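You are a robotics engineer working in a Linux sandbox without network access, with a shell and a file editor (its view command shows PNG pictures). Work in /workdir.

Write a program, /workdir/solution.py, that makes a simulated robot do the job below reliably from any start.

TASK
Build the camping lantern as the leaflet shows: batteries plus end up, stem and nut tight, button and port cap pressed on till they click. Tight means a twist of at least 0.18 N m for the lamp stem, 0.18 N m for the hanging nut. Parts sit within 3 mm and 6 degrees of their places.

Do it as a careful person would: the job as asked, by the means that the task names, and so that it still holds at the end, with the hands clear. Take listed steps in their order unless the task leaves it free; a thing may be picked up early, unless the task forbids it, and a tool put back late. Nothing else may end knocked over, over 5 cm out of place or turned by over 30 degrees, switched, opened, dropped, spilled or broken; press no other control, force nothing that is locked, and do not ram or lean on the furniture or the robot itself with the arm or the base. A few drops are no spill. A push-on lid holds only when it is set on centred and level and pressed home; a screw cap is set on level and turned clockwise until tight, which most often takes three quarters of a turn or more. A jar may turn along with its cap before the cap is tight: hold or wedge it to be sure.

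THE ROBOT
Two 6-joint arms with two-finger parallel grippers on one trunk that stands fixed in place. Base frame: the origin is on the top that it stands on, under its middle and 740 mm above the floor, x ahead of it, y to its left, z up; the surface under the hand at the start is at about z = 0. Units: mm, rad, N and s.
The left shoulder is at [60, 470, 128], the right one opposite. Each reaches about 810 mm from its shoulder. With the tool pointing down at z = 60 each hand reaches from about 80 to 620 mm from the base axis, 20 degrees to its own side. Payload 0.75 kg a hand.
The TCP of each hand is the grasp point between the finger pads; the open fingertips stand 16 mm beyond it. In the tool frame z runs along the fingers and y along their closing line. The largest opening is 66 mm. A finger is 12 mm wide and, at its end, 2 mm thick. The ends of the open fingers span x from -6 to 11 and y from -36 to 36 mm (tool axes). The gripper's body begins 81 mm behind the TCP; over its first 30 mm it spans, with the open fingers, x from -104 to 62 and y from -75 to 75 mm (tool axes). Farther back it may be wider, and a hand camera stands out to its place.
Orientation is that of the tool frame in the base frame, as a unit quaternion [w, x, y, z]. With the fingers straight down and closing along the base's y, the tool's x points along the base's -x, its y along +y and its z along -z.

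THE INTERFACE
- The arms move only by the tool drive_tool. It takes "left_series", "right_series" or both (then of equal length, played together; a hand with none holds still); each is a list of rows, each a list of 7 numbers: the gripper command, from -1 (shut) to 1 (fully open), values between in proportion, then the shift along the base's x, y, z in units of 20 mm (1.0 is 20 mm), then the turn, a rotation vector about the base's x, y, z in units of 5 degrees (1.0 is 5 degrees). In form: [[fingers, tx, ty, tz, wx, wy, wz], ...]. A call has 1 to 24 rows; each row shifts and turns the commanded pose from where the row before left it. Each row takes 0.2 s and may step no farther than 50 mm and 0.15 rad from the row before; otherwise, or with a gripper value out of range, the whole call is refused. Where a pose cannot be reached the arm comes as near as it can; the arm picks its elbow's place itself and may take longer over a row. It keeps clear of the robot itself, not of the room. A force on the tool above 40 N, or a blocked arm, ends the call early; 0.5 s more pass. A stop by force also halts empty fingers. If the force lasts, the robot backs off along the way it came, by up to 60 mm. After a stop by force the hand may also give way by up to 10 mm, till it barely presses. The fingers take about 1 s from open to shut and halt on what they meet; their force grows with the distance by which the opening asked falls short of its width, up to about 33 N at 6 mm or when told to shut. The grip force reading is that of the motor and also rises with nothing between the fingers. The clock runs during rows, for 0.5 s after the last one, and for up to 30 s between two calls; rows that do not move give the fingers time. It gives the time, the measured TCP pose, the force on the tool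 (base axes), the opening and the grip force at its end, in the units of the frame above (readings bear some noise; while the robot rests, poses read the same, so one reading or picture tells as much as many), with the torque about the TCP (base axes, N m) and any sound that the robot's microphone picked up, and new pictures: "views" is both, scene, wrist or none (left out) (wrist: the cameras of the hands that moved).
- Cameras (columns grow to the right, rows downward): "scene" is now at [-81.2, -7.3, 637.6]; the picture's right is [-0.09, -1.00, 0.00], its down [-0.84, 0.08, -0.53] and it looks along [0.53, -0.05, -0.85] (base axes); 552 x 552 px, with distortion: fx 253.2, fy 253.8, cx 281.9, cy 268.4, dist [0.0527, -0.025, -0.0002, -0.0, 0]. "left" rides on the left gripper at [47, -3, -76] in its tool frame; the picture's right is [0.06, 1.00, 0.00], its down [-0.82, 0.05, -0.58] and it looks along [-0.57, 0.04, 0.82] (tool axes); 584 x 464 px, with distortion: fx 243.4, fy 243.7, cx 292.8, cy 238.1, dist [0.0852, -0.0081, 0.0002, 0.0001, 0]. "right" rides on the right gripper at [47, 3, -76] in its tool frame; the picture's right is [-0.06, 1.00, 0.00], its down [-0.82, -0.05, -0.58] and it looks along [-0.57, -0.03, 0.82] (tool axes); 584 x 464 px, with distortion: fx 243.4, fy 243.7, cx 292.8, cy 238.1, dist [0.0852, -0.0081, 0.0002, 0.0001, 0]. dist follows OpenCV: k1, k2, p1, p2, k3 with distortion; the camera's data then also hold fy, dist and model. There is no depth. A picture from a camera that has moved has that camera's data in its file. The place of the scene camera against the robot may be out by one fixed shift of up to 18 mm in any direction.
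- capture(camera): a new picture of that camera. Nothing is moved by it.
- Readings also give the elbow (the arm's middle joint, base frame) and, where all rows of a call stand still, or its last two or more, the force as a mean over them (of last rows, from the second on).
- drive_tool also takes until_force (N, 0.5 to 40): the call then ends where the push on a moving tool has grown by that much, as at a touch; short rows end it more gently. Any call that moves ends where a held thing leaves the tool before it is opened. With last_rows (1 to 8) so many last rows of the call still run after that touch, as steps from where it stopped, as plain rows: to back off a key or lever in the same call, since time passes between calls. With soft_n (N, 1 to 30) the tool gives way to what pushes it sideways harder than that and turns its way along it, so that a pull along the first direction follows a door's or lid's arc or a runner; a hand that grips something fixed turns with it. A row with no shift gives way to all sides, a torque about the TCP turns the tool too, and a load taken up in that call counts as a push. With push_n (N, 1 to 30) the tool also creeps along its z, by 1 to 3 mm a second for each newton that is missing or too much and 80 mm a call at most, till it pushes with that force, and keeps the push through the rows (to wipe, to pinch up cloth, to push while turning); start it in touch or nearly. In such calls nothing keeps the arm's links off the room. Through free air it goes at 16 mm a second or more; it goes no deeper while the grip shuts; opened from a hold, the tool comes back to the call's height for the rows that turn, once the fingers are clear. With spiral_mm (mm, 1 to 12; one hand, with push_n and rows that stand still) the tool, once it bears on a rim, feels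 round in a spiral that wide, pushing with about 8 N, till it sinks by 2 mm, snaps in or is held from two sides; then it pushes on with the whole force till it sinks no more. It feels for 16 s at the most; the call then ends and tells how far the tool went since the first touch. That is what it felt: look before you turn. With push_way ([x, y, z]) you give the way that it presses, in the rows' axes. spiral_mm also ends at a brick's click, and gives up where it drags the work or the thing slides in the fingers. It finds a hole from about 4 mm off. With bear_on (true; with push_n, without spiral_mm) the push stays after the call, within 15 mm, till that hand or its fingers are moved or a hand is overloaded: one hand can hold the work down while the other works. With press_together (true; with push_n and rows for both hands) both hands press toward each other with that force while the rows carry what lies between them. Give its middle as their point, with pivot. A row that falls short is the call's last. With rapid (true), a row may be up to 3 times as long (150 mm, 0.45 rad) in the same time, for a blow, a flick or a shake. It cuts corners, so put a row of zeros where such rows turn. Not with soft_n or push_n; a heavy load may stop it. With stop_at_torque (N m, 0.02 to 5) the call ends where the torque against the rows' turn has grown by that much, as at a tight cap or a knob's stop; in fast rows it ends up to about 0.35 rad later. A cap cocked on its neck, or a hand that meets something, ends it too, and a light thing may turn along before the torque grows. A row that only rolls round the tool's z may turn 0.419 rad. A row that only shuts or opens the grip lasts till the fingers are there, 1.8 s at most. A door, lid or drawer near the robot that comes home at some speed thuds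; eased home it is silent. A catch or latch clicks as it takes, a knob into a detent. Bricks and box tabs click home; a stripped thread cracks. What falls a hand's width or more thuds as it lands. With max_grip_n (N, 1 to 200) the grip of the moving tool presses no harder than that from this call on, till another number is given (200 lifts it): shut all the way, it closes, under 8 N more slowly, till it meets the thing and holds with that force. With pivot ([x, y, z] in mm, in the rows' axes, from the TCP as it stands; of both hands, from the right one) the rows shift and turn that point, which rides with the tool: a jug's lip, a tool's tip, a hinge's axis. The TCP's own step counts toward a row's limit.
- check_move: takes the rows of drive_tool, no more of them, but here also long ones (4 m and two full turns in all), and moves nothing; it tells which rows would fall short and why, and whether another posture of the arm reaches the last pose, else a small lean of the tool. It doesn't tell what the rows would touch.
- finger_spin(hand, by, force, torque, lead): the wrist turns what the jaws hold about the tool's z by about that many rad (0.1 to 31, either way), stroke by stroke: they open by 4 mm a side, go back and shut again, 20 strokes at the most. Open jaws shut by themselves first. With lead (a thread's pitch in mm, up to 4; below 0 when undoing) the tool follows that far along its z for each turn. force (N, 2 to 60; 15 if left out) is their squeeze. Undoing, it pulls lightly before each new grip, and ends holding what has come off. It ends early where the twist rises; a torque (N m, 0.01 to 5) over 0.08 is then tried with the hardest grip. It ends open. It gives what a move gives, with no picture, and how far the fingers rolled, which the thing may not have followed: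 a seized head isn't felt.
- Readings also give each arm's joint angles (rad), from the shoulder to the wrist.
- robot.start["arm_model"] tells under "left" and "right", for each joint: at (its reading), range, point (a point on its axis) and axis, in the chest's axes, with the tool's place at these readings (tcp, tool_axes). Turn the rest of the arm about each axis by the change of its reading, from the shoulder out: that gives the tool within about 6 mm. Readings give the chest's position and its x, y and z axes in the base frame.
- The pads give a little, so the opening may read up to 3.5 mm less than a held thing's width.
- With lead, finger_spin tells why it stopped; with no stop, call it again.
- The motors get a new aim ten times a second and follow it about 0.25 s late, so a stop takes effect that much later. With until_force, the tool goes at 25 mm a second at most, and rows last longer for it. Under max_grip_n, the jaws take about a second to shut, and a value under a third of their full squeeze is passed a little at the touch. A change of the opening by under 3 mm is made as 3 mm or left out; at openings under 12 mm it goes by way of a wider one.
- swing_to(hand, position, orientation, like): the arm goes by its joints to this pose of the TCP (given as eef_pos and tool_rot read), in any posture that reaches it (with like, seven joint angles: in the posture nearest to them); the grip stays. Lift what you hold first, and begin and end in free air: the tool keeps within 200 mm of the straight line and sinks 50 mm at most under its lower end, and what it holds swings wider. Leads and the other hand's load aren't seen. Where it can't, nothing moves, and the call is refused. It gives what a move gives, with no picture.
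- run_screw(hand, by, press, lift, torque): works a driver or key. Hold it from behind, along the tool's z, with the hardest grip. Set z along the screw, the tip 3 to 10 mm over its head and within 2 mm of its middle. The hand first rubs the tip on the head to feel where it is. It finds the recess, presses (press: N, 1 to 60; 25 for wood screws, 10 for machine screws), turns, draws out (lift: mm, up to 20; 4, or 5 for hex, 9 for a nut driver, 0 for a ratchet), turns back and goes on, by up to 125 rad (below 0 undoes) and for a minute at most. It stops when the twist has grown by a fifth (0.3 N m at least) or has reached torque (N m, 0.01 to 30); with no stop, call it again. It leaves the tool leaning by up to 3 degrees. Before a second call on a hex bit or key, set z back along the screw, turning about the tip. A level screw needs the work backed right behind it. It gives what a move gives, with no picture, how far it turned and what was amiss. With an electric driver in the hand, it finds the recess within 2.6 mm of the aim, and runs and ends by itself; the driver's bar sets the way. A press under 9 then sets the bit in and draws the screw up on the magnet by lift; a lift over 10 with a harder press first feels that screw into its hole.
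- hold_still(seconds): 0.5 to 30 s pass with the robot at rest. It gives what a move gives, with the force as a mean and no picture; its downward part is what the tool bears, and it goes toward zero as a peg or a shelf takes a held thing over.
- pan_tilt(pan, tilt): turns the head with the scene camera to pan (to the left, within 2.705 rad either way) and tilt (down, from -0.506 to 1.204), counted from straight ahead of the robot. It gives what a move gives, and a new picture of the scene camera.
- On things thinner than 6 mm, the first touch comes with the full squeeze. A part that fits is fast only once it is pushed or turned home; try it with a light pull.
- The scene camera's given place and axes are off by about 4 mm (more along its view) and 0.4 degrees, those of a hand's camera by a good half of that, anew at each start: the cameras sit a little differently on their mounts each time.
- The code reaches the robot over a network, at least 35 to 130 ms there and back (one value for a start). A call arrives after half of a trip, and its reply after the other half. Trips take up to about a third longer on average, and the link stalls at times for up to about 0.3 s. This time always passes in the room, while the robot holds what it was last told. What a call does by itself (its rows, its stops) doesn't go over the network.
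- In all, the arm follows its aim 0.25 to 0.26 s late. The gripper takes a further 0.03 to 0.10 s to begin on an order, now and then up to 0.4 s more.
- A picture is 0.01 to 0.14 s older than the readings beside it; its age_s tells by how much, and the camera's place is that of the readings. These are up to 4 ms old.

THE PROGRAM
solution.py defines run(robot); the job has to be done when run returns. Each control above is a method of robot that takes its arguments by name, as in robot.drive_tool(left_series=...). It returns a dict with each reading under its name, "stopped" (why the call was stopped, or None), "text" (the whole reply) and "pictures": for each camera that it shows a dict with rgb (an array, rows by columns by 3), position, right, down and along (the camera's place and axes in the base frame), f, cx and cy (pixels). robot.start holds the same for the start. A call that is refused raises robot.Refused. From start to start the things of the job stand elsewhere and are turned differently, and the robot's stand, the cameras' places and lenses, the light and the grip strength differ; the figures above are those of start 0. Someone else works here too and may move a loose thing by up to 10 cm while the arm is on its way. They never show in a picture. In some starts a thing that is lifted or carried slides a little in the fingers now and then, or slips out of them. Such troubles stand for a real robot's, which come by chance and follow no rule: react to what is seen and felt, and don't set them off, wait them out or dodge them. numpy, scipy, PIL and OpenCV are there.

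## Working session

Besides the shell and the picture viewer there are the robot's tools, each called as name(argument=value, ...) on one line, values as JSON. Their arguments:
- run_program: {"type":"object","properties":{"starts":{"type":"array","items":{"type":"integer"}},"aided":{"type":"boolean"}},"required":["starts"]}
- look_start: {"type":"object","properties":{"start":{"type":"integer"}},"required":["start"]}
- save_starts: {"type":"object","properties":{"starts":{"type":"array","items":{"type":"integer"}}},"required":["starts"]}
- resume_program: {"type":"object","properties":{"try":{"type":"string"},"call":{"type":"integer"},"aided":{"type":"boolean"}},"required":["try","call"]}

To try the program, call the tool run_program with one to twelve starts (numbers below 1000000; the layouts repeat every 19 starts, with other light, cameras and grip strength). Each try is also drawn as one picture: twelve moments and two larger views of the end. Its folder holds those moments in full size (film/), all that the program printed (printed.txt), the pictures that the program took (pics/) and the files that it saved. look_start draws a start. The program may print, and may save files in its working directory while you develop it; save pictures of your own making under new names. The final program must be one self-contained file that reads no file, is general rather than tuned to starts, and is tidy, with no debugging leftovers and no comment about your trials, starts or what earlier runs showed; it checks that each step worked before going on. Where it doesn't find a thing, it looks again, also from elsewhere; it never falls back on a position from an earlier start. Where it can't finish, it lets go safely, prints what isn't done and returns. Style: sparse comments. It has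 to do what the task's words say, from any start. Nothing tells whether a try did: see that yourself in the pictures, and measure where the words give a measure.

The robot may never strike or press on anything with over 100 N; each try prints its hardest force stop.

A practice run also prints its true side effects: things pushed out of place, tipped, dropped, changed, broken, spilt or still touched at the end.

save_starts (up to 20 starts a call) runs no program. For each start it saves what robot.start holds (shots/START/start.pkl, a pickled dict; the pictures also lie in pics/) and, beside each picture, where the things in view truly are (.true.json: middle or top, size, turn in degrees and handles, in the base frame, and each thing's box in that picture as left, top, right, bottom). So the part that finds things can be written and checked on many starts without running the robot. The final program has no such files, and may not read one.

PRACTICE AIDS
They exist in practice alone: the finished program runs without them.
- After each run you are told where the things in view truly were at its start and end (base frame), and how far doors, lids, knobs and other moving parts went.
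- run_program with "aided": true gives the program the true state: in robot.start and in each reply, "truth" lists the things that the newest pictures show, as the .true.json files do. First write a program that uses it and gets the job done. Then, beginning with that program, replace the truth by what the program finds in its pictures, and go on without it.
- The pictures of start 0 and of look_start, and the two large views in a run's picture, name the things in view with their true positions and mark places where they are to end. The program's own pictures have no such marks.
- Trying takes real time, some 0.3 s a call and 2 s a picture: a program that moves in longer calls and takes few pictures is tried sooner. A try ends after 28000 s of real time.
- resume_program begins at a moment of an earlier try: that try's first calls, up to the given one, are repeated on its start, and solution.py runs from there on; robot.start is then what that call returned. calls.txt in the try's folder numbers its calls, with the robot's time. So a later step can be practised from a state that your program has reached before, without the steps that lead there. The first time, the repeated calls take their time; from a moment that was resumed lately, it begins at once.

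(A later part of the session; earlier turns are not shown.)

```bash
cd /workdir; cat src/d_world.py src/e_arm.py
```

```text
# ---------------------------------------------------------------- estimation

ON_TABLE = np.array([1, 1, 0, 0, 0, 0.0])


class Filter:
    """Mean and covariance of all the small corrections."""

    def __init__(self):
        self.x, self.P = np.zeros(0), np.zeros((0, 0))

    def add(self, sigma):
        index = len(self.x) + np.arange(len(sigma))
        self.x, self.P = np.pad(self.x, (0, len(sigma))), np.pad(self.P, (0, len(sigma)))
        self.reset(index, sigma)
        return index

    def reset(self, index, sigma):
        self.x[index] = self.P[index] = self.P[:, index] = 0
        self.loosen(index, sigma)

    def loosen(self, index, sigma):
        self.P[index, index] += np.square(sigma)

    def fade(self, index, sigma, keep):
        self.x[index] *= keep
        self.P[index] *= keep
        self.P[:, index] *= keep
        self.loosen(index, sigma * np.sqrt(1 - keep ** 2))

    def observe(self, H, miss, sigma):
        gain = self.P @ H / (H @ self.P @ H + sigma ** 2)
        self.x, self.P = self.x + gain * miss, self.P - np.outer(gain, H @ self.P)


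class Node:
    """A frame that rides on a parent frame (or stands in the room), with an estimated correction."""

    def __init__(self, state, parent=None, local=np.eye(4), sigma=np.zeros(6)):
        self.state, self.index = state, state.add(sigma)
        self.put(parent, local, sigma)

    def put(self, parent, local, sigma, pivot=None):
        """Start afresh; sigma is along and about the parent's axes through the pivot."""
        self.parent, self.local = parent, local
        self.pivot = frame(local[:3, 3] if pivot is None else pivot)
        self.state.reset(self.index, sigma)

    def pass_to(self, parent, sigma, pivot=None):
        """Ride on another parent from now on, keeping what is known of the pose."""
        above, G = (parent.pose(), self.gain() - parent.gain()) if parent else (np.eye(4), self.gain())
        self.parent, self.local = parent, inv(above) @ self.pose()
        self.pivot = frame(self.local[:3, 3] if pivot is None else pivot)
        J = np.eye(len(self.state.x))
        J[self.index] = inv(adjoint(above @ self.pivot)) @ G
        self.state.x[self.index], self.state.P = 0, J @ self.state.P @ J.T
        self.state.loosen(self.index, sigma)

    def pin(self, point, other, axis, value, sigma):
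        """Learn how far along an axis of the other frame (or of the room) a point of this one lies."""
        T, G = (other.pose(), self.gain() - other.gain()) if other else (np.eye(4), self.gain())
        p, a = carry(self.pose(), point), T[:3, :3] @ axis
        self.state.observe(np.r_[a, np.cross(p, a)] @ G, value - a @ (p - T[:3, 3]), sigma)

    def relative(self):
        return self.pivot @ nudge(self.state.x[self.index]) @ shifted(self.local, -self.pivot[:3, 3])

    def pose(self):
        return self.parent.pose() @ self.relative() if self.parent else self.relative()

    def gain(self):
        """The twist of this frame for a change of each state."""
        G = self.parent.gain() if self.parent else np.zeros((6, len(self.state.x)))
        pivot = shifted(self.pivot, self.state.x[self.index[:3]])
        G[:, self.index] += adjoint(self.parent.pose() @ pivot if self.parent else pivot)
        return G

    @property
    def at(self):
        return self.pose()[:3, 3]


class Camera(Node):
    wood = WOOD


class Thing(Node):
    def __init__(self, state, kind):
        super().__init__(state)
        self.kind, self.shape, self.found, self.fitted = kind, SHAPES[kind], False, False

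    @property
    def known(self):
        return self.found and getattr(self.parent, 'known', True)

    @property
    def lies(self):
        return lean(self.pose()) > 50 * DEG

    @property
    def yaw(self):
        return bearing(self.pose()[:3, 2 if self.lies else 0])

    @property
    def middle(self):
        return carry(self.pose(), self.shape.middle)


def camera_frame(picture):
    u, _, vt = np.linalg.svd(np.array([picture['right'], picture['down'], picture['along']], float).T)
    return frame(picture['position'], u @ vt)


class World:
    """The things on the table, and how pictures tell where they are."""

    def __init__(self):
        self.state = Filter()
        self.things = []

    def add(self, kind):
        self.things.append(Thing(self.state, kind))
        return self.things[-1]

    def visible(self, view, thing, T, local):
        """Which of the thing's own points the view shows when the thing is at T."""
        points, eye = carry(T, local), view.camera.at
        keep = view.shows(points) & (bool(thing.shape.belly) | ~thing.shape.hides(local, carry(inv(T), eye), -0.3))
        middle = carry(T, thing.shape.middle)
        for other in self.things:
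            if other.known and other is not thing and (other.fitted or not other.shape.belly) and keep.any():
                d = other.middle - eye
                aside = norm(d - unit(middle - eye) * np.clip(d @ unit(middle - eye), 0, norm(middle - eye)))
                if aside < other.shape.span + thing.shape.span:
                    back = inv(other.pose())
                    keep &= ~other.shape.hides(carry(back, points), carry(back, eye), -0.3)
        return keep

    def outline(self, view, thing, T):
        eye = carry(inv(T), view.camera.at)
        spacing = np.clip(thing.shape.span / 8, 1, 4 * norm(eye - thing.shape.middle) / view.f[0])
        points, tangents = thing.shape.outline(eye, spacing)
        keep = self.visible(view, thing, T, points)
        return points[keep], tangents[keep]

    def skin(self, view, thing, T):
        seen = {name: p[self.visible(view, thing, T, p)] for name, p in thing.shape.skin.items()}
        return {name: view.project(carry(T, p)) for name, p in seen.items() if len(p)}

    def align(self, view, uv, normals, covariance, skin, reach):
        """The outline, shifted and scaled within what is in doubt so that it suits the picture best."""
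        centre = uv.mean(0)
        swell = ((uv - centre) * normals).sum(1)
        doubt = min(2 * np.sqrt(swell @ covariance @ swell) / (swell @ swell), 0.08)
        n = min(int(doubt * abs(swell).mean() / 1.2), 3)
        tries = [centre + (uv - centre) * (1 + doubt * i / max(n, 1)) for i in range(-n, n + 1)]
        found = [view.match(p, normals, skin, reach, 1 + (reach > 12) + (reach > 45)) for p in tries]
        best = np.argmax([score for _, score in found])
        return tries[best] + found[best][0]

    def fit(self, view, thing, within=90):
        """Refine the estimate by the thing's outline. True if it is seen, False if not, None if out of sight."""
        state, start = self.state, self.state.x.copy()
        view = view.glassy() if thing.shape.belly else view
        G = thing.gain() - view.camera.gain()
        S = G @ state.P @ G.T
        for turn, reach in enumerate((5, 4, 3, 2.5, 2)):
            T = thing.pose()
            if turn in (0, 2):
                local, tangents = self.outline(view, thing, T)
                if len(local) < 14:
                    state.x = start
                    return None
            uv, normals = view.trace(carry(T, local), tangents @ T[:3, :3].T)
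            if turn == 0:
                J = view.motion(carry(T, local), normals)
                doubt = 3 * np.sqrt(((J @ S) * J).sum(1).max())
                if doubt > 4:
                    uv = self.align(view, uv, normals, J @ S @ J.T, self.skin(view, thing, T), min(doubt, within))
                reach = np.clip(doubt, 2.5, reach)
            target, weight = view.edges(uv, normals, reach)
            for _ in range(2):
                points = carry(thing.pose(), local)
                miss = ((target - view.project(points)) * normals).sum(1)
                spread = ((target - uv) * normals).sum(1) if turn == 0 else miss
                J = view.motion(points, normals)
                Jw = J.T * weight / (1 + (spread / (0.3 * reach)) ** 2) / 1.2 ** 2
                blend = inv(np.eye(6) + Jw @ J @ S)
                pull = blend @ Jw @ (miss + J @ G @ (state.x - start))
                state.x = start + state.P @ G.T @ pull
        thing.support = np.mean(weight * (abs(miss) < 1.2))
        skin = self.skin(view, thing, thing.pose())
        colours = np.concatenate([view.sample(view.colour[name], p)[0] for name, p in skin.items()] + [[1]])
        thing.colour, thing.surprise = colours.mean(), pull @ S @ pull
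        if thing.support < (0.25 if thing.shape.belly else 0.45) or thing.colour < 0.4 or thing.surprise > 40:
            state.x = start
            return False
        PG = state.P @ G.T
        state.P = state.P - PG @ blend @ Jw @ J @ PG.T
        state.P = (state.P + state.P.T) / 2
        return True

    def prospects(self, view, thing, rest):
        """Places on the table where the thing's colour shows and no other thing accounts for it."""
        colour, patch = next(iter(thing.shape.skin.items()))
        free = view.usable.copy()
        for other in self.things:
            if other.known and other is not thing and not other.shape.belly:
                view.cover(carry(other.pose(), other.shape.cloud), 1, free)
        spots = TABLE + Z * carry(rest, patch)[:, 2].mean()
        uv, shown = view.project(spots), view.shows(spots.reshape(-1, 3)).reshape(spots.shape[:2])
        amount, wood = (view.sample(view.colour[name] * free, uv) * shown for name in (colour, 'wood'))
        if thing.kind == 'leaflet':
            amount = cv2.blur(amount * np.roll(wood, 4, 0), (106, 15))
            for side in (-70, 70):
                amount *= np.roll(cv2.blur(wood, (20, 10)), (-6, side), (0, 1))
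        else:
            size = np.clip(thing.shape.span * 0.75, 6, 45) / 4
            amount = cv2.GaussianBlur(amount, (0, 0), size) - cv2.GaussianBlur(amount, (0, 0), 2.5 * size)
            table = cv2.convexHull(cv2.findNonZero((cv2.blur(wood, (9, 9)) > 0.5 * wood.max() - 0.01).astype(np.uint8)))
            amount *= cv2.fillConvexPoly(np.zeros_like(amount), table, 1)
        peak = (amount == cv2.dilate(amount, np.ones((7, 7)))) & (amount > 0.02)
        return spots[peak][np.argsort(-amount[peak])]

    def rate(self, view, thing, T, within=30):
        """How well the thing near T suits the picture, and the pose that suits best."""
        view = view.glassy() if thing.shape.belly else view
        local, tangents = self.outline(view, thing, T)
        skin = self.skin(view, thing, T)
        colour, patch = next(iter(thing.shape.skin.items()))
        facing = (~thing.shape.hides(patch, carry(inv(T), view.camera.at), -0.3)).sum()
        if len(local) < 14 or len(skin.get(colour, ())) <= 0.45 * facing or view.shows(carry(T, thing.shape.cloud)).mean() < 0.4:
            return 0, T
        middle = carry(T, [patch.mean(0)])
        reach = 2 + min((6 + 0.3 * thing.shape.span) * view.f[0] / norm(middle - view.camera.at), within)
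        shift, score = view.match(*view.trace(carry(T, local), tangents @ T[:3, :3].T), skin, reach, max(1, reach // 10))
        if thing.kind != 'leaflet':
            hull = cv2.convexHull(view.project(carry(T, thing.shape.cloud)).astype(np.float32))[:, 0] + shift
            around = hull + 4 * unit(hull - hull.mean(0))
            score -= 0.5 * view.sample(view.colour[colour], around).mean()
        moved = view.on_plane(view.project(middle) + shift, middle[0, 2]) - middle
        return (score, shifted(T, moved[0])) if np.isfinite(moved).all() else (0, T)

    def search(self, view, thing, rests, near=None, within=np.inf):
        """Look for the thing on the table, resting in one of the given ways."""
        patch = next(iter(thing.shape.skin.values())).mean(0)
        spots = [p for p in self.prospects(view, thing, rests[0]) if near is None or norm((p - near)[:2]) < within]
        return self.choose(view, thing, [shifted(rest, (spot - carry(rest, patch)) * (1, 1, 0))
                                         for spot in spots[:5 if len(rests) > 1 else 12] for rest in rests],
                           0.2 * (len(rests) > 1))

    def choose(self, view, thing, poses, turn):
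        """Put the thing at the best of these poses, if the picture bears it out."""
        state, best = self.state, 0.4
        chosen = *_, x, P = thing.parent, thing.local, thing.pivot, state.x, state.P
        for score, T in sorted([self.rate(view, thing, T) for T in poses], key=lambda r: -r[0])[:6 if turn else 3]:
            if score > max(best - 0.2 * bool(turn), 0.37):
                state.x, state.P = x.copy(), P.copy()
                thing.put(None, T, np.array([30, 30, 0, 0, 0, turn]), carry(T, thing.shape.middle))
                if self.fit(view, thing, within=3) and (score := max(score, self.rate(view, thing, thing.pose(), 0)[0])) > best:
                    best, chosen = score, (None, thing.local, thing.pivot, state.x, state.P)
        thing.parent, thing.local, thing.pivot, state.x, state.P = chosen
        thing.found |= best > 0.4
        thing.score = best
        return best > 0.4


TABLE = grid(np.arange(-140, 760, 4), np.arange(-680, 680, 4), [0]).reshape(-1, 340, 3)


def standing(kind):
    """The ways in which a thing of this kind can stand on the table."""
    if kind == 'leaflet':
        return [frame(R=rot(Z * yaw * DEG) @ rot(Y * 35 * DEG)) for yaw in range(-24, 25, 2)]
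    return [upright(0, 0, 0, yaw * DEG)
            for yaw in range(0, 360, {'base': 15, 'rack': 5}.get(kind, 360))]


def lying(kind):
    r = SHAPES[kind].radius
    return [frame(Z * r, rot(Z * yaw * DEG) @ rot(Y * PI / 2)) for yaw in range(0, 360, 20)]


# ---------------------------------------------------------------- arms

SLACK = np.array([0.15, 0.25, 0.25, 0.25, 0.3, 0.25]) * DEG
SAG = np.array([0, 0.8, 0.8, 1, 1, 0]) * DEG
FINGER_EDGES = [((-4.08, 0.8, 8.24), (-23.22, 6.12, -44.62)), ((7.6, 0.07, 15.94), (2.22, -0.02, 15.76)),
                ((16.87, 20.51, -25.96), (9.66, 4.68, 10.17))]
FINGER_HULL = np.array([(-4, 0.8, 8), (2, 0, 16), (7.6, 0, 16), (9.7, 4.7, 10), (-32, 8, -68), (-32, 40, -68),
                        (22, 31, -50), (22, 8, -58)])
MIRROR = np.array([1, -1, 1])
FINGER_BOXES = np.array([(-5, 10, 0, 6, 6, 16), (-10, 14, 1, 13, -8, 6), (-17, 18, 2, 21, -27, -8),
                         (-27, 23, 4, 32, -81, -27)], float).reshape(-1, 3, 2)
HAND_BOXES = np.array([(-22, 18, -76, 76, -108, -81), (-45, 15, -22, 22, -140, -85), (-130, -45, -25, 25, -140, -96),
                       (15, 62, -14, 14, -102, -72), (-42, 42, -42, 42, -235, -140)], float).reshape(-1, 3, 2)
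FIXTURES = [hoops((52, 0), (52, 20), (52, 40)), np.vstack([hoops((34, z)) - X * z / 3 for z in range(0, 400, 20)])] + [
    hoops(*circles) + (x, y, 0) for y in (-470, 470)
    for x, *circles in ((60, (110, 0), (110, 15)), (60, (75, 40), (75, 70), (75, 100)), (-80, (65, 0), (65, 75)))]
PLAY = np.array([0.11, 0.21, 0.13, 0.1, 0.17, 0.1]) * DEG
STILL = np.array([0.05, 0.15, 0.1, 0.15, 0.15, 0.4]) * DEG
FINE = np.array([0.4, 0.4, 0.7, 0.4 * DEG, 0.4 * DEG, 0.8 * DEG])
ROW = np.repeat([20, 5 * DEG], 3)
REST = np.zeros(6)
PAD = np.array([2.5, 0, 8])  # the middle of a grip in the tool frame
TIP = np.array([8.5, 0, 16])


def hand_boxes(width):
    finger = FINGER_BOXES + Y[:, None] * width / 2
    return np.vstack([finger, np.sort(finger * MIRROR[:, None]), HAND_BOXES])


HAND_CLOUD = box_cloud(hand_boxes(60))
LINK_CLOUD = corners((-24, 24) * 3)


class Limb(Node):
    """Where an arm's tool truly is: the read joint angles plus lasting and passing errors."""

    def __init__(self, state, name, start):
        self.state, self.name, self.q = state, name, None
        self.shoulder = np.array([60, 470 if name == 'left' else -470, 128.0])
        self.offset, self.sag, self.slack = state.add(np.full(6, 2 * DEG)), state.add(SAG), state.add(SLACK)
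        self.read(start)
        lens = inv(self.reading) @ camera_frame(start['pictures'][name])
        self.camera = Camera(state, self, lens, np.array([2.5, 2.5, 2.5, 0.3 * DEG, 0.3 * DEG, 0.3 * DEG]))

    def read(self, reply):
        w, x, y, z = reply[self.name + '_tool_rot']
        self.reading = frame(reply[self.name + '_eef_pos'], Rotation.from_quat([x, y, z, w]).as_matrix())
        q = inverse(self.shoulder, self.reading, strict=False)
        if self.q is not None:
            self.state.fade(self.slack, SLACK, np.exp(-norm(q - self.q) / 2))
        self.q, self.width = q, reply[self.name + '_width']
        tool, axes, points = forward(self.shoulder, q)
        self.lever = np.cross(carry(tool, -100 * Z) - points, axes)[:, 2] / 300

    @property
    def error(self):
        return self.state.x[self.offset] + self.state.x[self.sag] * self.lever + self.state.x[self.slack]

    def pose(self):
        return forward(self.shoulder, self.q + self.error)[0]

    def gain(self):
        _, axes, points = forward(self.shoulder, self.q + self.error)
        G = np.zeros((6, len(self.state.x)))
        G[:, self.offset] = G[:, self.slack] = np.hstack([np.cross(points, axes), axes]).T
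        G[:, self.sag] = G[:, self.offset] * self.lever
        return G

    def cloud(self, q):
        """Points all over the arm at true joint angles q."""
        tool, _, joints = forward(self.shoulder, q)
        links = [p + LINK_CLOUD for a, b in (joints[1:3], joints[2:4]) for p in np.linspace(a, b, 10)]
        return np.vstack(links + [carry(tool, HAND_CLOUD)])

    def pieces(self):
        """Point sets whose hulls make up the arm."""
        tool, _, joints = forward(self.shoulder, self.q + self.error)
        ball = corners((-28, 28) * 3)
        links = [np.vstack([a + (b - a) * f + ball for f in (t, t + 0.25)])
                 for a, b in (joints[1:3], joints[2:4]) for t in (0, 0.25, 0.5, 0.75)]
        finger = FINGER_HULL + Y * self.width / 2
        return [carry(tool, p) for p in (finger, finger * MIRROR, *map(corners, HAND_BOXES))] + links

    def mask(self, view):
        for points in self.pieces()[:2 if view.camera is self.camera else None]:
            view.cover(points, 2)

    def fit_fingers(self, view):
        """Find how the camera sits on the hand from the edges of the open fingers."""
        p, t = (np.vstack(v)[::2] for v in zip(*[segment(a, b) for a, b in FINGER_EDGES]))
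        p = p + Y * self.width / 2
        points = carry(self.pose(), np.vstack([p, p * MIRROR]))
        tangents = np.vstack([t, -t * MIRROR]) @ self.pose()[:3, :3].T
        state, start = self.state, self.state.x.copy()
        G = self.gain() - self.camera.gain()
        S = G @ state.P @ G.T
        for reach in (20, 16, 12, 9, 6, 4, 3, 3):
            uv, normals = view.trace(points, tangents)
            target, weight = view.edges(uv, -normals, reach, from_dark=True)
            miss, J = ((target - uv) * normals).sum(1), view.motion(points, normals)
            Jw = J.T * weight * view.shows(points) / (1 + (miss / (0.25 * reach)) ** 2)
            blend = inv(np.eye(6) + Jw @ J @ S)
            state.x = start + state.P @ G.T @ blend @ Jw @ (miss + J @ G @ (state.x - start))
        good = np.mean((weight * (abs(miss) < 1))[view.shows(points)]) > 0.6
        if good:
            state.P = state.P - state.P @ G.T @ blend @ Jw @ J @ G @ state.P
        else:
            state.x = start
        return good


def between(A, B, f):
    return frame(A[:3, 3] + f * (B[:3, 3] - A[:3, 3]), rot(f * rotvec(B[:3, :3] @ A[:3, :3].T)) @ A[:3, :3])


def apart(A, B):
    return norm(B[:3, 3] - A[:3, 3]), norm(rotvec(B[:3, :3] @ A[:3, :3].T))


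def tool_at(point, azimuth, pitch=0):
    R = heading(azimuth, pitch)
    return frame(point - R @ PAD, R)


class Arm(Limb):
    """An arm that moves to true poses, round whatever stands in its way."""

    def __init__(self, job, name):
        super().__init__(job.world.state, name, job.robot.start)
        self.job, self.lag, self.jaws, self.load = job, np.zeros(6), 1.0, None

    def joints(self, T):
        return inverse(self.shoulder, T)

    def outward(self, point):
        return bearing(point - self.shoulder)

    def play(self, q, way):
        """How far friction makes each joint trail its aim when it turns that way."""
        reach = norm((forward(self.shoulder, q)[2][3] - self.shoulder)[:2])
        return np.where(way > 0, PLAY, -PLAY - np.array([0, 0.002 * reach - 0.25, 0.33, 0, 0, 0]) * DEG)

    def send(self, steps, **options):
        return self.job.call('drive_tool', **{self.name + '_series': [[self.jaws, *map(float, s / ROW)] for s in steps]}, **options)

    def drive(self, path, rest=1, **options):
        """Take the joints through these readings, aiming past each by what friction holds back."""
        q, aim, rows = self.q, forward(self.shoulder, self.q + self.lag)[0], []
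        start, moving = self.q, np.ptp([q, *path], axis=0) > STILL
        for goal in path:
            self.lag = np.where(moving, self.play(goal, goal - q), self.lag)
            q, last, aim = goal, aim, forward(self.shoulder, goal + self.lag)[0]
            distance, angle = apart(last, aim)
            n = int(max(distance / 48, angle / 0.145)) + 1
            rows += [np.r_[(aim - last)[:3, 3], rotvec(aim[:3, :3] @ last[:3, :3].T)] / n] * n
        rows += [REST] * rest
        for i in range(0, len(rows), 24):
            reply = self.send(rows[i:i + 24], **options)
            if 'out of reach' in reply['text']:
                self.lag = np.zeros(6)
                raise Trouble(f'the {self.name} arm fell short')
            if reply['stopped']:
                break
        stuck = np.clip(self.lag + q - self.q, self.play(q, -PLAY), PLAY)
        self.lag = np.where(abs(self.q - start) > 0.08 * DEG, self.lag, stuck)
        if reply['stopped'] and 'push_n' not in options:
            self.lag = np.zeros(6)
            raise Trouble(f"the {self.name} arm {reply['stopped']}")
        return reply

    def line(self, T, step=20, **options):
        """Move straight to a true tool pose."""
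        start = self.pose()
        distance, angle = apart(start, T)
        n = int(max(distance, angle * 250) / step) + 3
        return self.drive([inverse(self.shoulder, between(start, T, (i + 1) / n), False) - self.error
                           for i in range(n)], **options)

    def correct(self, point, shift, R):
        """Shift a point of the tool a little and turn it towards R, if possible without reversing shoulder or elbow."""
        now, axes, joints = forward(self.shoulder, self.q + self.error)
        J = (np.hstack([np.cross(axes, carry(now, point) - joints), axes]) / FINE).T
        wanted, options = np.r_[shift, 0.7 * rotvec(R @ now[:3, :3].T)] / FINE, []
        for free in itertools.product((0, 1), repeat=2):
            A = J * (1, *free, 1, 1, 1)
            step = np.linalg.solve(A.T @ A + np.eye(6) / (1.5 * DEG) ** 2, A.T @ wanted)
            options.append((wanted @ (wanted - A @ step) + 3 * (step * self.lag < 0)[1:3].sum(), step))
        step = min(options, key=lambda option: option[0])[1]
        return self.drive([self.q + step * f for f in (1 / 3, 2 / 3, 1)])

    def settle(self, T, point=PAD, within=0.6):
        """Correct until the given point of the tool is where T puts it."""
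        for leeway in np.arange(1, 3, 0.15):
            miss = carry(T, point) - carry(self.pose(), point)
            if norm(miss * (1, 1, 0.5)) < within * leeway and apart(self.pose(), T)[1] < 1.3 * DEG * leeway:
                break
            self.correct(point, 0.7 * miss, T[:3, :3])

    def feed(self, T, point, step, give=7):
        """Lower a point of the tool to where T puts it, keeping it in line. False if something stops it short."""
        strain, target = 0, carry(T, point)
        while (miss := target - carry(self.pose(), point))[2] < -0.5 and strain <= give:
            if norm(miss[:2]) > 25:
                raise Trouble(f'the {self.name} hand is far off its line')
            down = np.clip(-miss[2], 1.5, 2.5 if strain else step)
            self.correct(point, np.r_[0.65 * miss[:2], -down], T[:3, :3])
            sunk = (target - miss - carry(self.pose(), point))[2]
            strain = 0 if sunk > 0.4 * down and strain < 5 else strain + down - sunk
        if strain > 3:
            self.relax()
        return strain <= give

    def push(self, force, **options):
        """Press down with a force, then ease off. Returns what was heard."""
        reply = self.drive([], rest=4 if options else 10, push_n=force, push_way=[0, 0, -1], **options)
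        if not reply['stopped']:
            self.relax()
        return str(reply.get('heard'))

    def relax(self):
        """Stop pressing: a move that is ended by force makes the measured pose the commanded one."""
        self.send([np.r_[1.5 * Z, 0, 0, 0]] * 12, until_force=0.5)
        self.lag = np.zeros(6)

    def shift(self, by):
        self.line(shifted(self.pose(), by))

    def set_jaws(self, width, force=200):
        self.jaws = float(np.clip(width / 33 - 1, -1, 1))
        return self.drive([], rest=4 if force > 8 else 9, max_grip_n=force)

    def obstacles(self, ignore=(), alone=False):
        clouds = [carry(t.pose(), t.shape.cloud) for t in self.job.world.things
                  if t.known and t not in ignore and not (self.load and self.load in (t, t.parent))]
        other = [arm.cloud(arm.q + arm.error) for arm in self.job.arms if arm is not self and not alone]
        return np.vstack(clouds + FIXTURES + other + [self.job.wall()])

    def clearance(self, q, cloud, width, under_way=False):
        """The least gap between the arm at true joint angles q and the cloud or the table."""
        tool, _, joints = forward(self.shoulder, q)
        boxes = hand_boxes(width)
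        local = carry(inv(tool), cloud)
        gaps = [box_gap(local[norm(local + 70 * Z, axis=1) < 230], boxes)]
        lowest = np.minimum(boxes[..., 0] * tool[2, :3], boxes[..., 1] * tool[2, :3]).sum(1) + tool[2, 3]
        gaps.append(lowest[0 if under_way else 8:].min() - 5)
        high = cloud[cloud[:, 2] > 105]
        for a, b in (joints[1:3], joints[2:4]):
            along = np.clip((high - a) @ (b - a) / 300 ** 2, 0, 1)[:, None]
            gaps.append(norm(high - a - along * (b - a), axis=1).min() - 35)
        if under_way and self.load:
            shape, T = self.load.shape, tool @ self.load.relative()
            local = carry(inv(T), cloud)
            x, y, z = local.T
            gaps.append(np.hypot((np.hypot(x, y) - shape.radius).clip(0), np.maximum(-z, z - shape.height).clip(0)).min())
            gaps += [carry(T, shape.cloud)[:, 2].min(), box_gap(local, shape.boxes)]
        return min(gaps)

    def sweep(self, *stops):
        """Joint angles at short steps along straight lines in joint space."""
        path = []
        for a, b in zip(stops, stops[1:]):
            n = int(max(norm((b - a)[:3] * (500, 500, 400)) / 30, abs(b - a).max() / 0.11)) + 1
            path += [a + (b - a) * (i + 1) / n for i in range(n)]
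        return path

    def raised(self, q, height):
        """The posture with the tool at this height, drawn in as far as the reach demands."""
        T = forward(self.shoulder, q)[0]
        for inward in range(0, 300, 20):
            up = self.joints(shifted(T, Z * max(height - T[2, 3], 0) - level(q[0]) * inward))
            if up is not None and up[2] >= min(q[2] - 0.01, 0.75):
                return up
        return q

    def travel(self, T):
        """Move to a pose in free air."""
        start, goal, cloud = self.q + self.error, self.joints(T), self.obstacles()
        if goal is None:
            raise Trouble('a pose is out of reach')

        def gap(q):
            return self.clearance(q, cloud, self.width, True)
        for rise in (20, 40, 60, 80) if gap(start) < 4 else ():
            if gap(start := self.raised(start, self.at[2] + rise)) > 4:
                break
        wanted = min(25, 0.8 * gap(start), 0.8 * gap(goal))
        heights = (0, 120, 170, 220, 270, 320, 370)
        plans = [(self.raised(start, h), self.raised(goal, h)) for h in heights]
        plans += [(a, np.clip((a + b) / 2 + self.job.chance.normal(0, 1, 6) * (0.3, 0.3, 0.3, 0, 0.2, 0.7), JOINT_MIN, JOINT_MAX), b)
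                  for _ in range(8) for a, b in plans[1:]]
        best, chosen = 2, None
        for stops in plans:
            path, least = self.sweep(start, *stops, goal), np.inf
            for q in path:
                least = min(least, gap(q))
                if least <= best:
                    break
            if least > best:
                best, chosen = least, path
            if best >= wanted and chosen:
                break
        if chosen is None:
            raise Trouble('no free way for the ' + self.name + ' arm')
        self.drive([q - self.error for q in self.sweep(self.q + self.error, start)[:-1] + chosen])
```

```bash
cd /workdir; cat src/f_job.py
```

```text
# ---------------------------------------------------------------- looking

KINDS = ['leaflet', 'base', 'hood', 'cover', 'rack', 'stem', *['rod'] * 4, 'reflector', 'diffuser', *['battery'] * 4, 'seal',
         'nut', 'button', 'cap', 'globe']
JOSTLE = np.array([1, 1, 0, 0, 0, DEG])
SLIDE = np.array([0.5, 0.1, 1, 0.005, 0.02, 0.01])


class Lookout:
    """The robot with its cameras, and what it knows of the table."""

    def __init__(self, robot):
        self.robot, self.world, self.pan = robot, World(), None
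        self.failures, self.chance = 0, np.random.default_rng(0)
        self.arms = [Arm(self, name) for name in ('left', 'right')]
        self.scene = Camera(self.world.state, None, camera_frame(robot.start['pictures']['scene']),
                            np.array([10, 10, 10, 0.5 * DEG, 0.5 * DEG, 0.5 * DEG]))
        self.things = [self.world.add(kind) for kind in KINDS]
        self.base, self.rack = self.one('base'), self.one('rack')
        for thing, place in zip(self.every('stem') + self.every('rod'), [(0, 0)] + SOCKETS):
            thing.put(self.rack, upright(*place, RACK_BOARD[5]), np.zeros(6))
            thing.found = True

    def every(self, kind):
        return [t for t in self.things if t.kind == kind]

    def one(self, kind):
        return self.every(kind)[0]

    def other(self, arm):
        return self.arms[arm is self.arms[0]]

    def wall(self):
        leaflet = self.one('leaflet')
        T = upright(*leaflet.at, bearing(leaflet.pose()[:3, 0])) if leaflet.known else upright(480, 0)
        return carry(T, grid([215], range(-800, 800, 30), range(0, 450, 30)))

    def call(self, name, **arguments):
        reply = getattr(self.robot, name)(**arguments)
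        if 'left_eef_pos' in reply:
            for arm in self.arms:
                arm.read(reply)
        for arm in self.arms:
            if arm.load and arm.width < 0.5 * arm.held_width:
                arm.held_width, arm.lag = 0, np.zeros(6)
                raise Trouble(f'the {arm.load.kind} slipped in the fingers')
        return reply

    def picture(self, arm=None):
        """A new view from an arm's camera or from the scene camera."""
        name = arm.name if arm else 'scene'
        view = View(self.call('capture', camera=name)['pictures'][name], arm.camera if arm else self.scene)
        for a in self.arms:
            a.mask(view)
        if not arm:
            for points in FIXTURES:
                view.cover(points, 3)
        return view

    def turn_head(self, pan):
        if pan != self.pan:
            T = camera_frame(self.call('pan_tilt', pan=pan, tilt=1.05)['pictures']['scene'])
            self.scene.local, self.scene.pivot, self.pan = T, frame(T[:3, 3]), pan
            self.world.state.loosen(self.scene.index, np.array([2, 2, 2, 0.2 * DEG, 0.2 * DEG, 0.2 * DEG]))

    def park(self, arm):
        side = np.sign(arm.shoulder[1])
        T = tool_at(arm.shoulder * (1, 1, 0) + (250, 30 * side, 290), 0.12 * side)
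        if apart(arm.pose(), T)[0] > 40:
            arm.travel(T)

    def look(self, arm=None, first=None):
        """Take a picture and follow every thing in it. Returns the view and, by thing, whether it was seen."""
        view, seen = self.picture(arm), {}
        if arm and arm.load:
            self.world.state.loosen(arm.load.index, SLIDE * (1 + 2 * (arm.load.kind == 'seal')))
        for thing in sorted(self.things, key=lambda t: (t.kind == 'globe', t is not first)):
            if thing.known and not (thing.fitted and thing.shape.belly) and (not arm or norm(thing.middle - arm.camera.at) < 420):
                seen[thing] = self.world.fit(view, thing)
        return view, seen

    def find_rack(self, view, near, within):
        """The rack is told from the rods and stem that it still holds."""
        held = [t for t in self.things if t.parent is self.rack]
        self.rack.shape = rack_shape([tuple(t.local[:2, 3]) for t in held])
        found = self.world.search(view, self.rack, standing('rack'), near, within)
        self.rack.shape = SHAPES['rack']
        for thing in held:
            tilt = 0.015 * (thing.kind == 'rod')
            thing.put(self.rack, thing.local, np.array([1.5, 1.5, 0, tilt, tilt, 0]))
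        return found

    def find(self, view, thing, within=np.inf):
        near = thing.middle
        if thing is self.rack:
            return self.find_rack(view, near, within)
        ways = [lying(thing.kind)] * (thing.kind == 'nut') + [standing(thing.kind)]
        return bool(thing.shape.skin) and any(self.world.search(view, thing, w, near, within) for w in ways)

    def follow(self, arm, thing):
        """Make sure that the hand camera sees the thing where it is thought to be."""
        self.world.state.loosen((thing.parent or thing).index, 2 * JOSTLE * (1, 1, 0, 0, 0, 0.3))
        view, seen = self.look(arm, thing)
        if not seen.get(thing):
            lost = thing.parent if thing.parent and not seen.get(thing.parent) else thing
            was, lost.found = lost.at, False
            if not self.find(view, lost, 170) or norm(lost.at - was) > 12:
                raise Trouble(f'the {thing.kind} is not where it was')

    def glance(self):
        """Check the loose things with the scene camera, and look for those that have gone."""
        for thing in self.things:
            self.world.state.loosen(thing.index, 0.5 * JOSTLE * (not thing.parent))
        view, seen = self.look()
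        for thing in self.things:
            if not thing.found:
                self.find(view, thing)
            elif not thing.parent and seen.get(thing) is False:
                thing.found = False
                self.find(view, thing, 140)
                thing.found = True

    def survey(self):
        """Clear the arms away and look over the table, turning the head for whatever is missing."""
        for arm in sorted(self.arms, key=lambda arm: -arm.at[2]) * 2:
            with contextlib.suppress(Trouble):
                self.park(arm)
        for pan in (0, 0.45, -0.45):
            self.turn_head(pan)
            self.glance()
            if all(thing.known for thing in self.things):
                break

    def wake(self):
        for arm in self.arms:
            arm.fit_fingers(View(self.robot.start['pictures'][arm.name], arm.camera))
            arm.drive(arm.sweep(arm.q, arm.raised(arm.q, 270)))
```

```bash
cd /workdir; cat src/g_skills.py
```

```text
# ---------------------------------------------------------------- handling

GRIPS = {  # height on the thing when it stands and when it lies, width there, squeeze
    'base': (80, 0, 8, 200), 'button': (14, 12, 25, 25), 'cap': (14, 11, 18, 10), 'battery': (43, 41, 26, 200),
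    'cover': (38, 0, 50, 200), 'stem': (60, 55, 25, 200), 'seal': (12.5, 0, 4.5, 200), 'diffuser': (62, 58, 36, 15),
    'globe': (96, 96, 56, 20), 'rod': (145, 140, 6, 200), 'reflector': (19.5, 0, 29, 200), 'hood': (36, 0, 44, 200),
    'nut': (14, 16, 33, 200)}
ASIDE = {'stem': (1.8, 0, 0), 'nut': (1.8, 0, 0), 'seal': (3, 27.8, 0)}


def grip_point(thing):
    return Z * GRIPS[thing.kind][int(thing.lies)]


def grip(kind, point, azimuth, pitch):
    """The tool pose that holds a thing with this point on its axis; the seal is held by its wall."""
    return tool_at(np.maximum(point, (-np.inf, -np.inf, 10)) + heading(azimuth) @ ASIDE.get(kind, (0, 0, 0)), azimuth, pitch)


class Handler(Lookout):
    """Taking things up and setting them down."""

    def effort(self, arm, T, rise, width, cloud):
        """How awkward it is to come down to a tool pose from rise above it. After failures, chance has a say."""
        path = [arm.joints(shifted(T, Z * h)) for h in np.linspace(0, rise, int(rise / 25) + 2)]
        gap = all(q is not None for q in path) and min(arm.clearance(q, cloud, min(width, 66)) for q in path)
        if gap <= 2:
            return np.inf
        elbow, wrist = np.min(path, 0)[[2, 4]]
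        return 20 / min(gap, 25) + 0.3 / min(wrist, 0.8) + 0.5 / (elbow - 0.35) + abs(path[0][5]) / 2.6 \
            + self.failures * self.chance.uniform(0, 0.7)

    def azimuths(self, arm, point):
        return self.base.yaw + (round((arm.outward(point) - self.base.yaw) / (15 * DEG)) + np.arange(-9, 10)) * 15 * DEG

    def taking(self, arm, thing, azimuth, pitch, cloud, T):
        """The effort to grip the thing at T."""
        point = carry(T, grip_point(thing))
        return self.effort(arm, grip(thing.kind, point, azimuth, pitch), self.overhead(thing) + 50,
                           GRIPS[thing.kind][2] + 16, cloud)

    def overhead(self, thing):
        """How far above their grip the fingers are clear of the thing."""
        top = GRIPS[thing.kind][2] / 2 if thing.lies else thing.shape.height - grip_point(thing)[2]
        return top + 10

    def make_way(self, arm, point):
        if norm((self.other(arm).at - point)[:2]) < 250:
            self.park(self.other(arm))

    def pick(self, arm, thing, azimuth, pitch):
        width, force = GRIPS[thing.kind][2:]
        clear, point, yaw = self.overhead(thing), grip_point(thing), thing.yaw

        def above(rise):
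            T = grip(thing.kind, carry(thing.pose(), point), azimuth + (thing.yaw - yaw) * thing.lies, pitch)
            return shifted(T, Z * rise)
        self.make_way(arm, thing.at)
        arm.jaws = 1.0
        arm.travel(above(clear + 50))
        self.follow(arm, thing)
        arm.line(above(clear + 14))
        self.follow(arm, thing)
        arm.jaws = min((width + 16) / 33 - 1, 1)
        arm.settle(above(clear + 3), within=2)
        arm.line(above(4), rest=3)
        self.look(arm, thing)
        arm.settle(above(0), within=0.7)
        arm.set_jaws(0, force)
        if not max(width - 6, 1) < arm.width < width + 3:
            arm.set_jaws(width + 16)
            raise Trouble(f'the {thing.kind} is not in the grip')
        thing.rest = upright(0, 0) if thing.parent else thing.pose()
        thing.pass_to(arm, np.array([0.3, 2, 0.3, 0.01, 0.01, 0.01]), PAD)
        thing.pin(point, arm, Y, -ASIDE.get(thing.kind, (0, 0))[1], 0.3)
        arm.load, arm.held_width = thing, arm.width
        arm.shift(Z * (90 if thing is self.base else 60))
        self.world.state.loosen(thing.index, 8 * SLIDE * (thing is self.base))
        self.look(arm, thing)

    def holding(self, arm, foot, azimuth):
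        """The tool pose that stands the held thing upright with its foot at the given point."""
        T = inv(arm.load.relative())
        return upright(*foot, azimuth + PI / 2 - bearing(T[:3, 1])) @ T

    def release(self, arm, by=11):
        thing, arm.load = arm.load, None
        thing.put(None, thing.pose(), np.zeros(6))
        arm.set_jaws(GRIPS[thing.kind][2] + (6 if thing.kind == 'seal' else by))

    def hindering(self, thing, T, margin):
        """What lies within margin of the thing at T; None stands for the robot itself."""
        sides = ConvexHull(carry(T, thing.shape.cloud)[:, :2]).equations
        clouds = {t: carry(t.pose(), t.shape.cloud) for t in self.things if t.known and thing not in (t, t.parent)}
        return [t for t, cloud in {None: np.vstack(FIXTURES), **clouds}.items()
                if ((cloud[:, :2] @ sides[:, :2].T + sides[:, 2]).max(1) < margin).any()]

    def set_down(self, arm, T):
        """Put the held thing on the table in the pose T."""
        thing = arm.load
        self.make_way(arm, T[:3, 3])
        arm.travel(shifted(T, Z * 60) @ inv(thing.relative()))
        self.look(arm, thing)
        arm.feed(shifted(T, Z * 12) @ inv(thing.relative()), thing.relative()[:3, 3], 20)
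        arm.feed(shifted(T, Z * -8) @ inv(thing.relative()), thing.relative()[:3, 3], 3, give=4)
        self.release(arm, 24)
        thing.put(None, T, 4 * JOSTLE * (1, 1, 1, 1, 1, thing.lies or thing is self.base), thing.middle)
        arm.shift(Z * (self.overhead(thing) + 30))

    def lay_aside(self, arm):
        """Set the held thing down on the nearest free place."""
        thing, cloud = arm.load, arm.obstacles(alone=True)
        for T in self.places(thing, range(0, 360, 30)):
            if not self.hindering(thing, T, 20) and self.effort(arm, T @ inv(thing.relative()), 60, 66, cloud) < 8:
                return self.set_down(arm, T)
        raise Trouble(f'no room for the {thing.kind}')

    def move(self, thing, goals):
        """Carry the thing to the first of these poses that an arm can bring it to."""
        clouds = {arm: arm.obstacles([thing], alone=True) for arm in self.arms}
        for T in itertools.islice(goals, 12):
            turn, ways = rotvec(T[:3, :3] @ thing.pose()[:3, :3].T)[2], []
            for pitch, arm in itertools.product(np.arange(-30, 51, 10) * DEG, self.arms):
                askew = np.radians([0, -20, 20, 180, 160, 200])
                for azimuth in thing.yaw + askew if thing.lies else self.azimuths(arm, thing.at):
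                    if (cost := self.taking(arm, thing, azimuth, pitch, clouds[arm], thing.pose())) < np.inf:
                        cost += self.taking(arm, thing, azimuth + turn, pitch, clouds[arm], T)
                        cost += 2 * abs(pitch - 0.6 * (thing is self.base))  # the heavy base needs a bent elbow
                        cost += 10 * thing.lies * abs(np.sin(azimuth - thing.yaw))
                        ways += [(cost, arm, azimuth, pitch)] * int(cost < np.inf)
            if ways:
                _, arm, azimuth, pitch = min(ways, key=lambda way: way[0])
                self.pick(arm, thing, azimuth, pitch)
                self.set_down(arm, T)
                return self.survey()
        raise Trouble(f'no way to move the {thing.kind}')

    def places(self, thing, turns=(0,), step=20):
        """Poses of the thing all over the middle of the table, the nearest first."""
        rest = thing.rest if isinstance(thing.parent, Arm) else thing.pose()
        spots = sorted(grid(range(130, 460, step), range(-360, 361, step), [rest[2, 3]]), key=lambda p: norm(p - thing.at))
        return (frame(p, rot(Z * turn * DEG) @ rest[:3, :3]) for p in spots for turn in turns)

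    def post(self, arm, point, work):
        """Put the idle hand where it sees the point from the side, clear of the other hand's poses of work."""
        worker, best, chosen = self.other(arm), np.inf, None
        cloud = np.vstack([arm.obstacles()] + [worker.cloud(inverse(worker.shoulder, T, False)) for T in work]
                          + [carry(T @ worker.load.relative(), worker.load.shape.cloud) for T in work if worker.load])
        for distance, pitch, turn in itertools.product((170, 200, 240), range(70, 0, -10), range(-60, 61, 20)):
            R = heading(arm.outward(point) + turn * DEG, pitch * DEG)
            T = frame(point - R @ (arm.camera.relative()[:3, 3] + distance * unit(Z - 0.3 * X)), R)
            q = arm.joints(T)
            cost = abs(turn) / 6 + abs(pitch - 45) + distance / 2 + 25 * abs(R[:, 1] @ work[0][:3, 1])
            if cost < best and q is not None and q[4] > 0.35 and T[2, 3] > 50 and arm.clearance(q, cloud, 66) > 25:
                best, chosen = cost, T
        if chosen is None:
            return self.park(arm)
        arm.jaws = 1.0
        arm.travel(chosen)

    def calibrate(self, arm):
        """Look at the base from several sides, which shows the errors of the arm's joints."""
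        self.survey()
        for turn, height in ((0, 200), (-70, 150), (70, 150)):
            azimuth = arm.outward(self.base.at) + turn * DEG
            for pitch in np.arange(0, 60, 10) * DEG:
                T = tool_at(self.base.at + Z * height - 40 * level(azimuth), azimuth, pitch)
                if self.effort(arm, T, 0, 66, arm.obstacles()) < 3:
                    arm.travel(T)
                    self.follow(arm, self.base)
                    break
```

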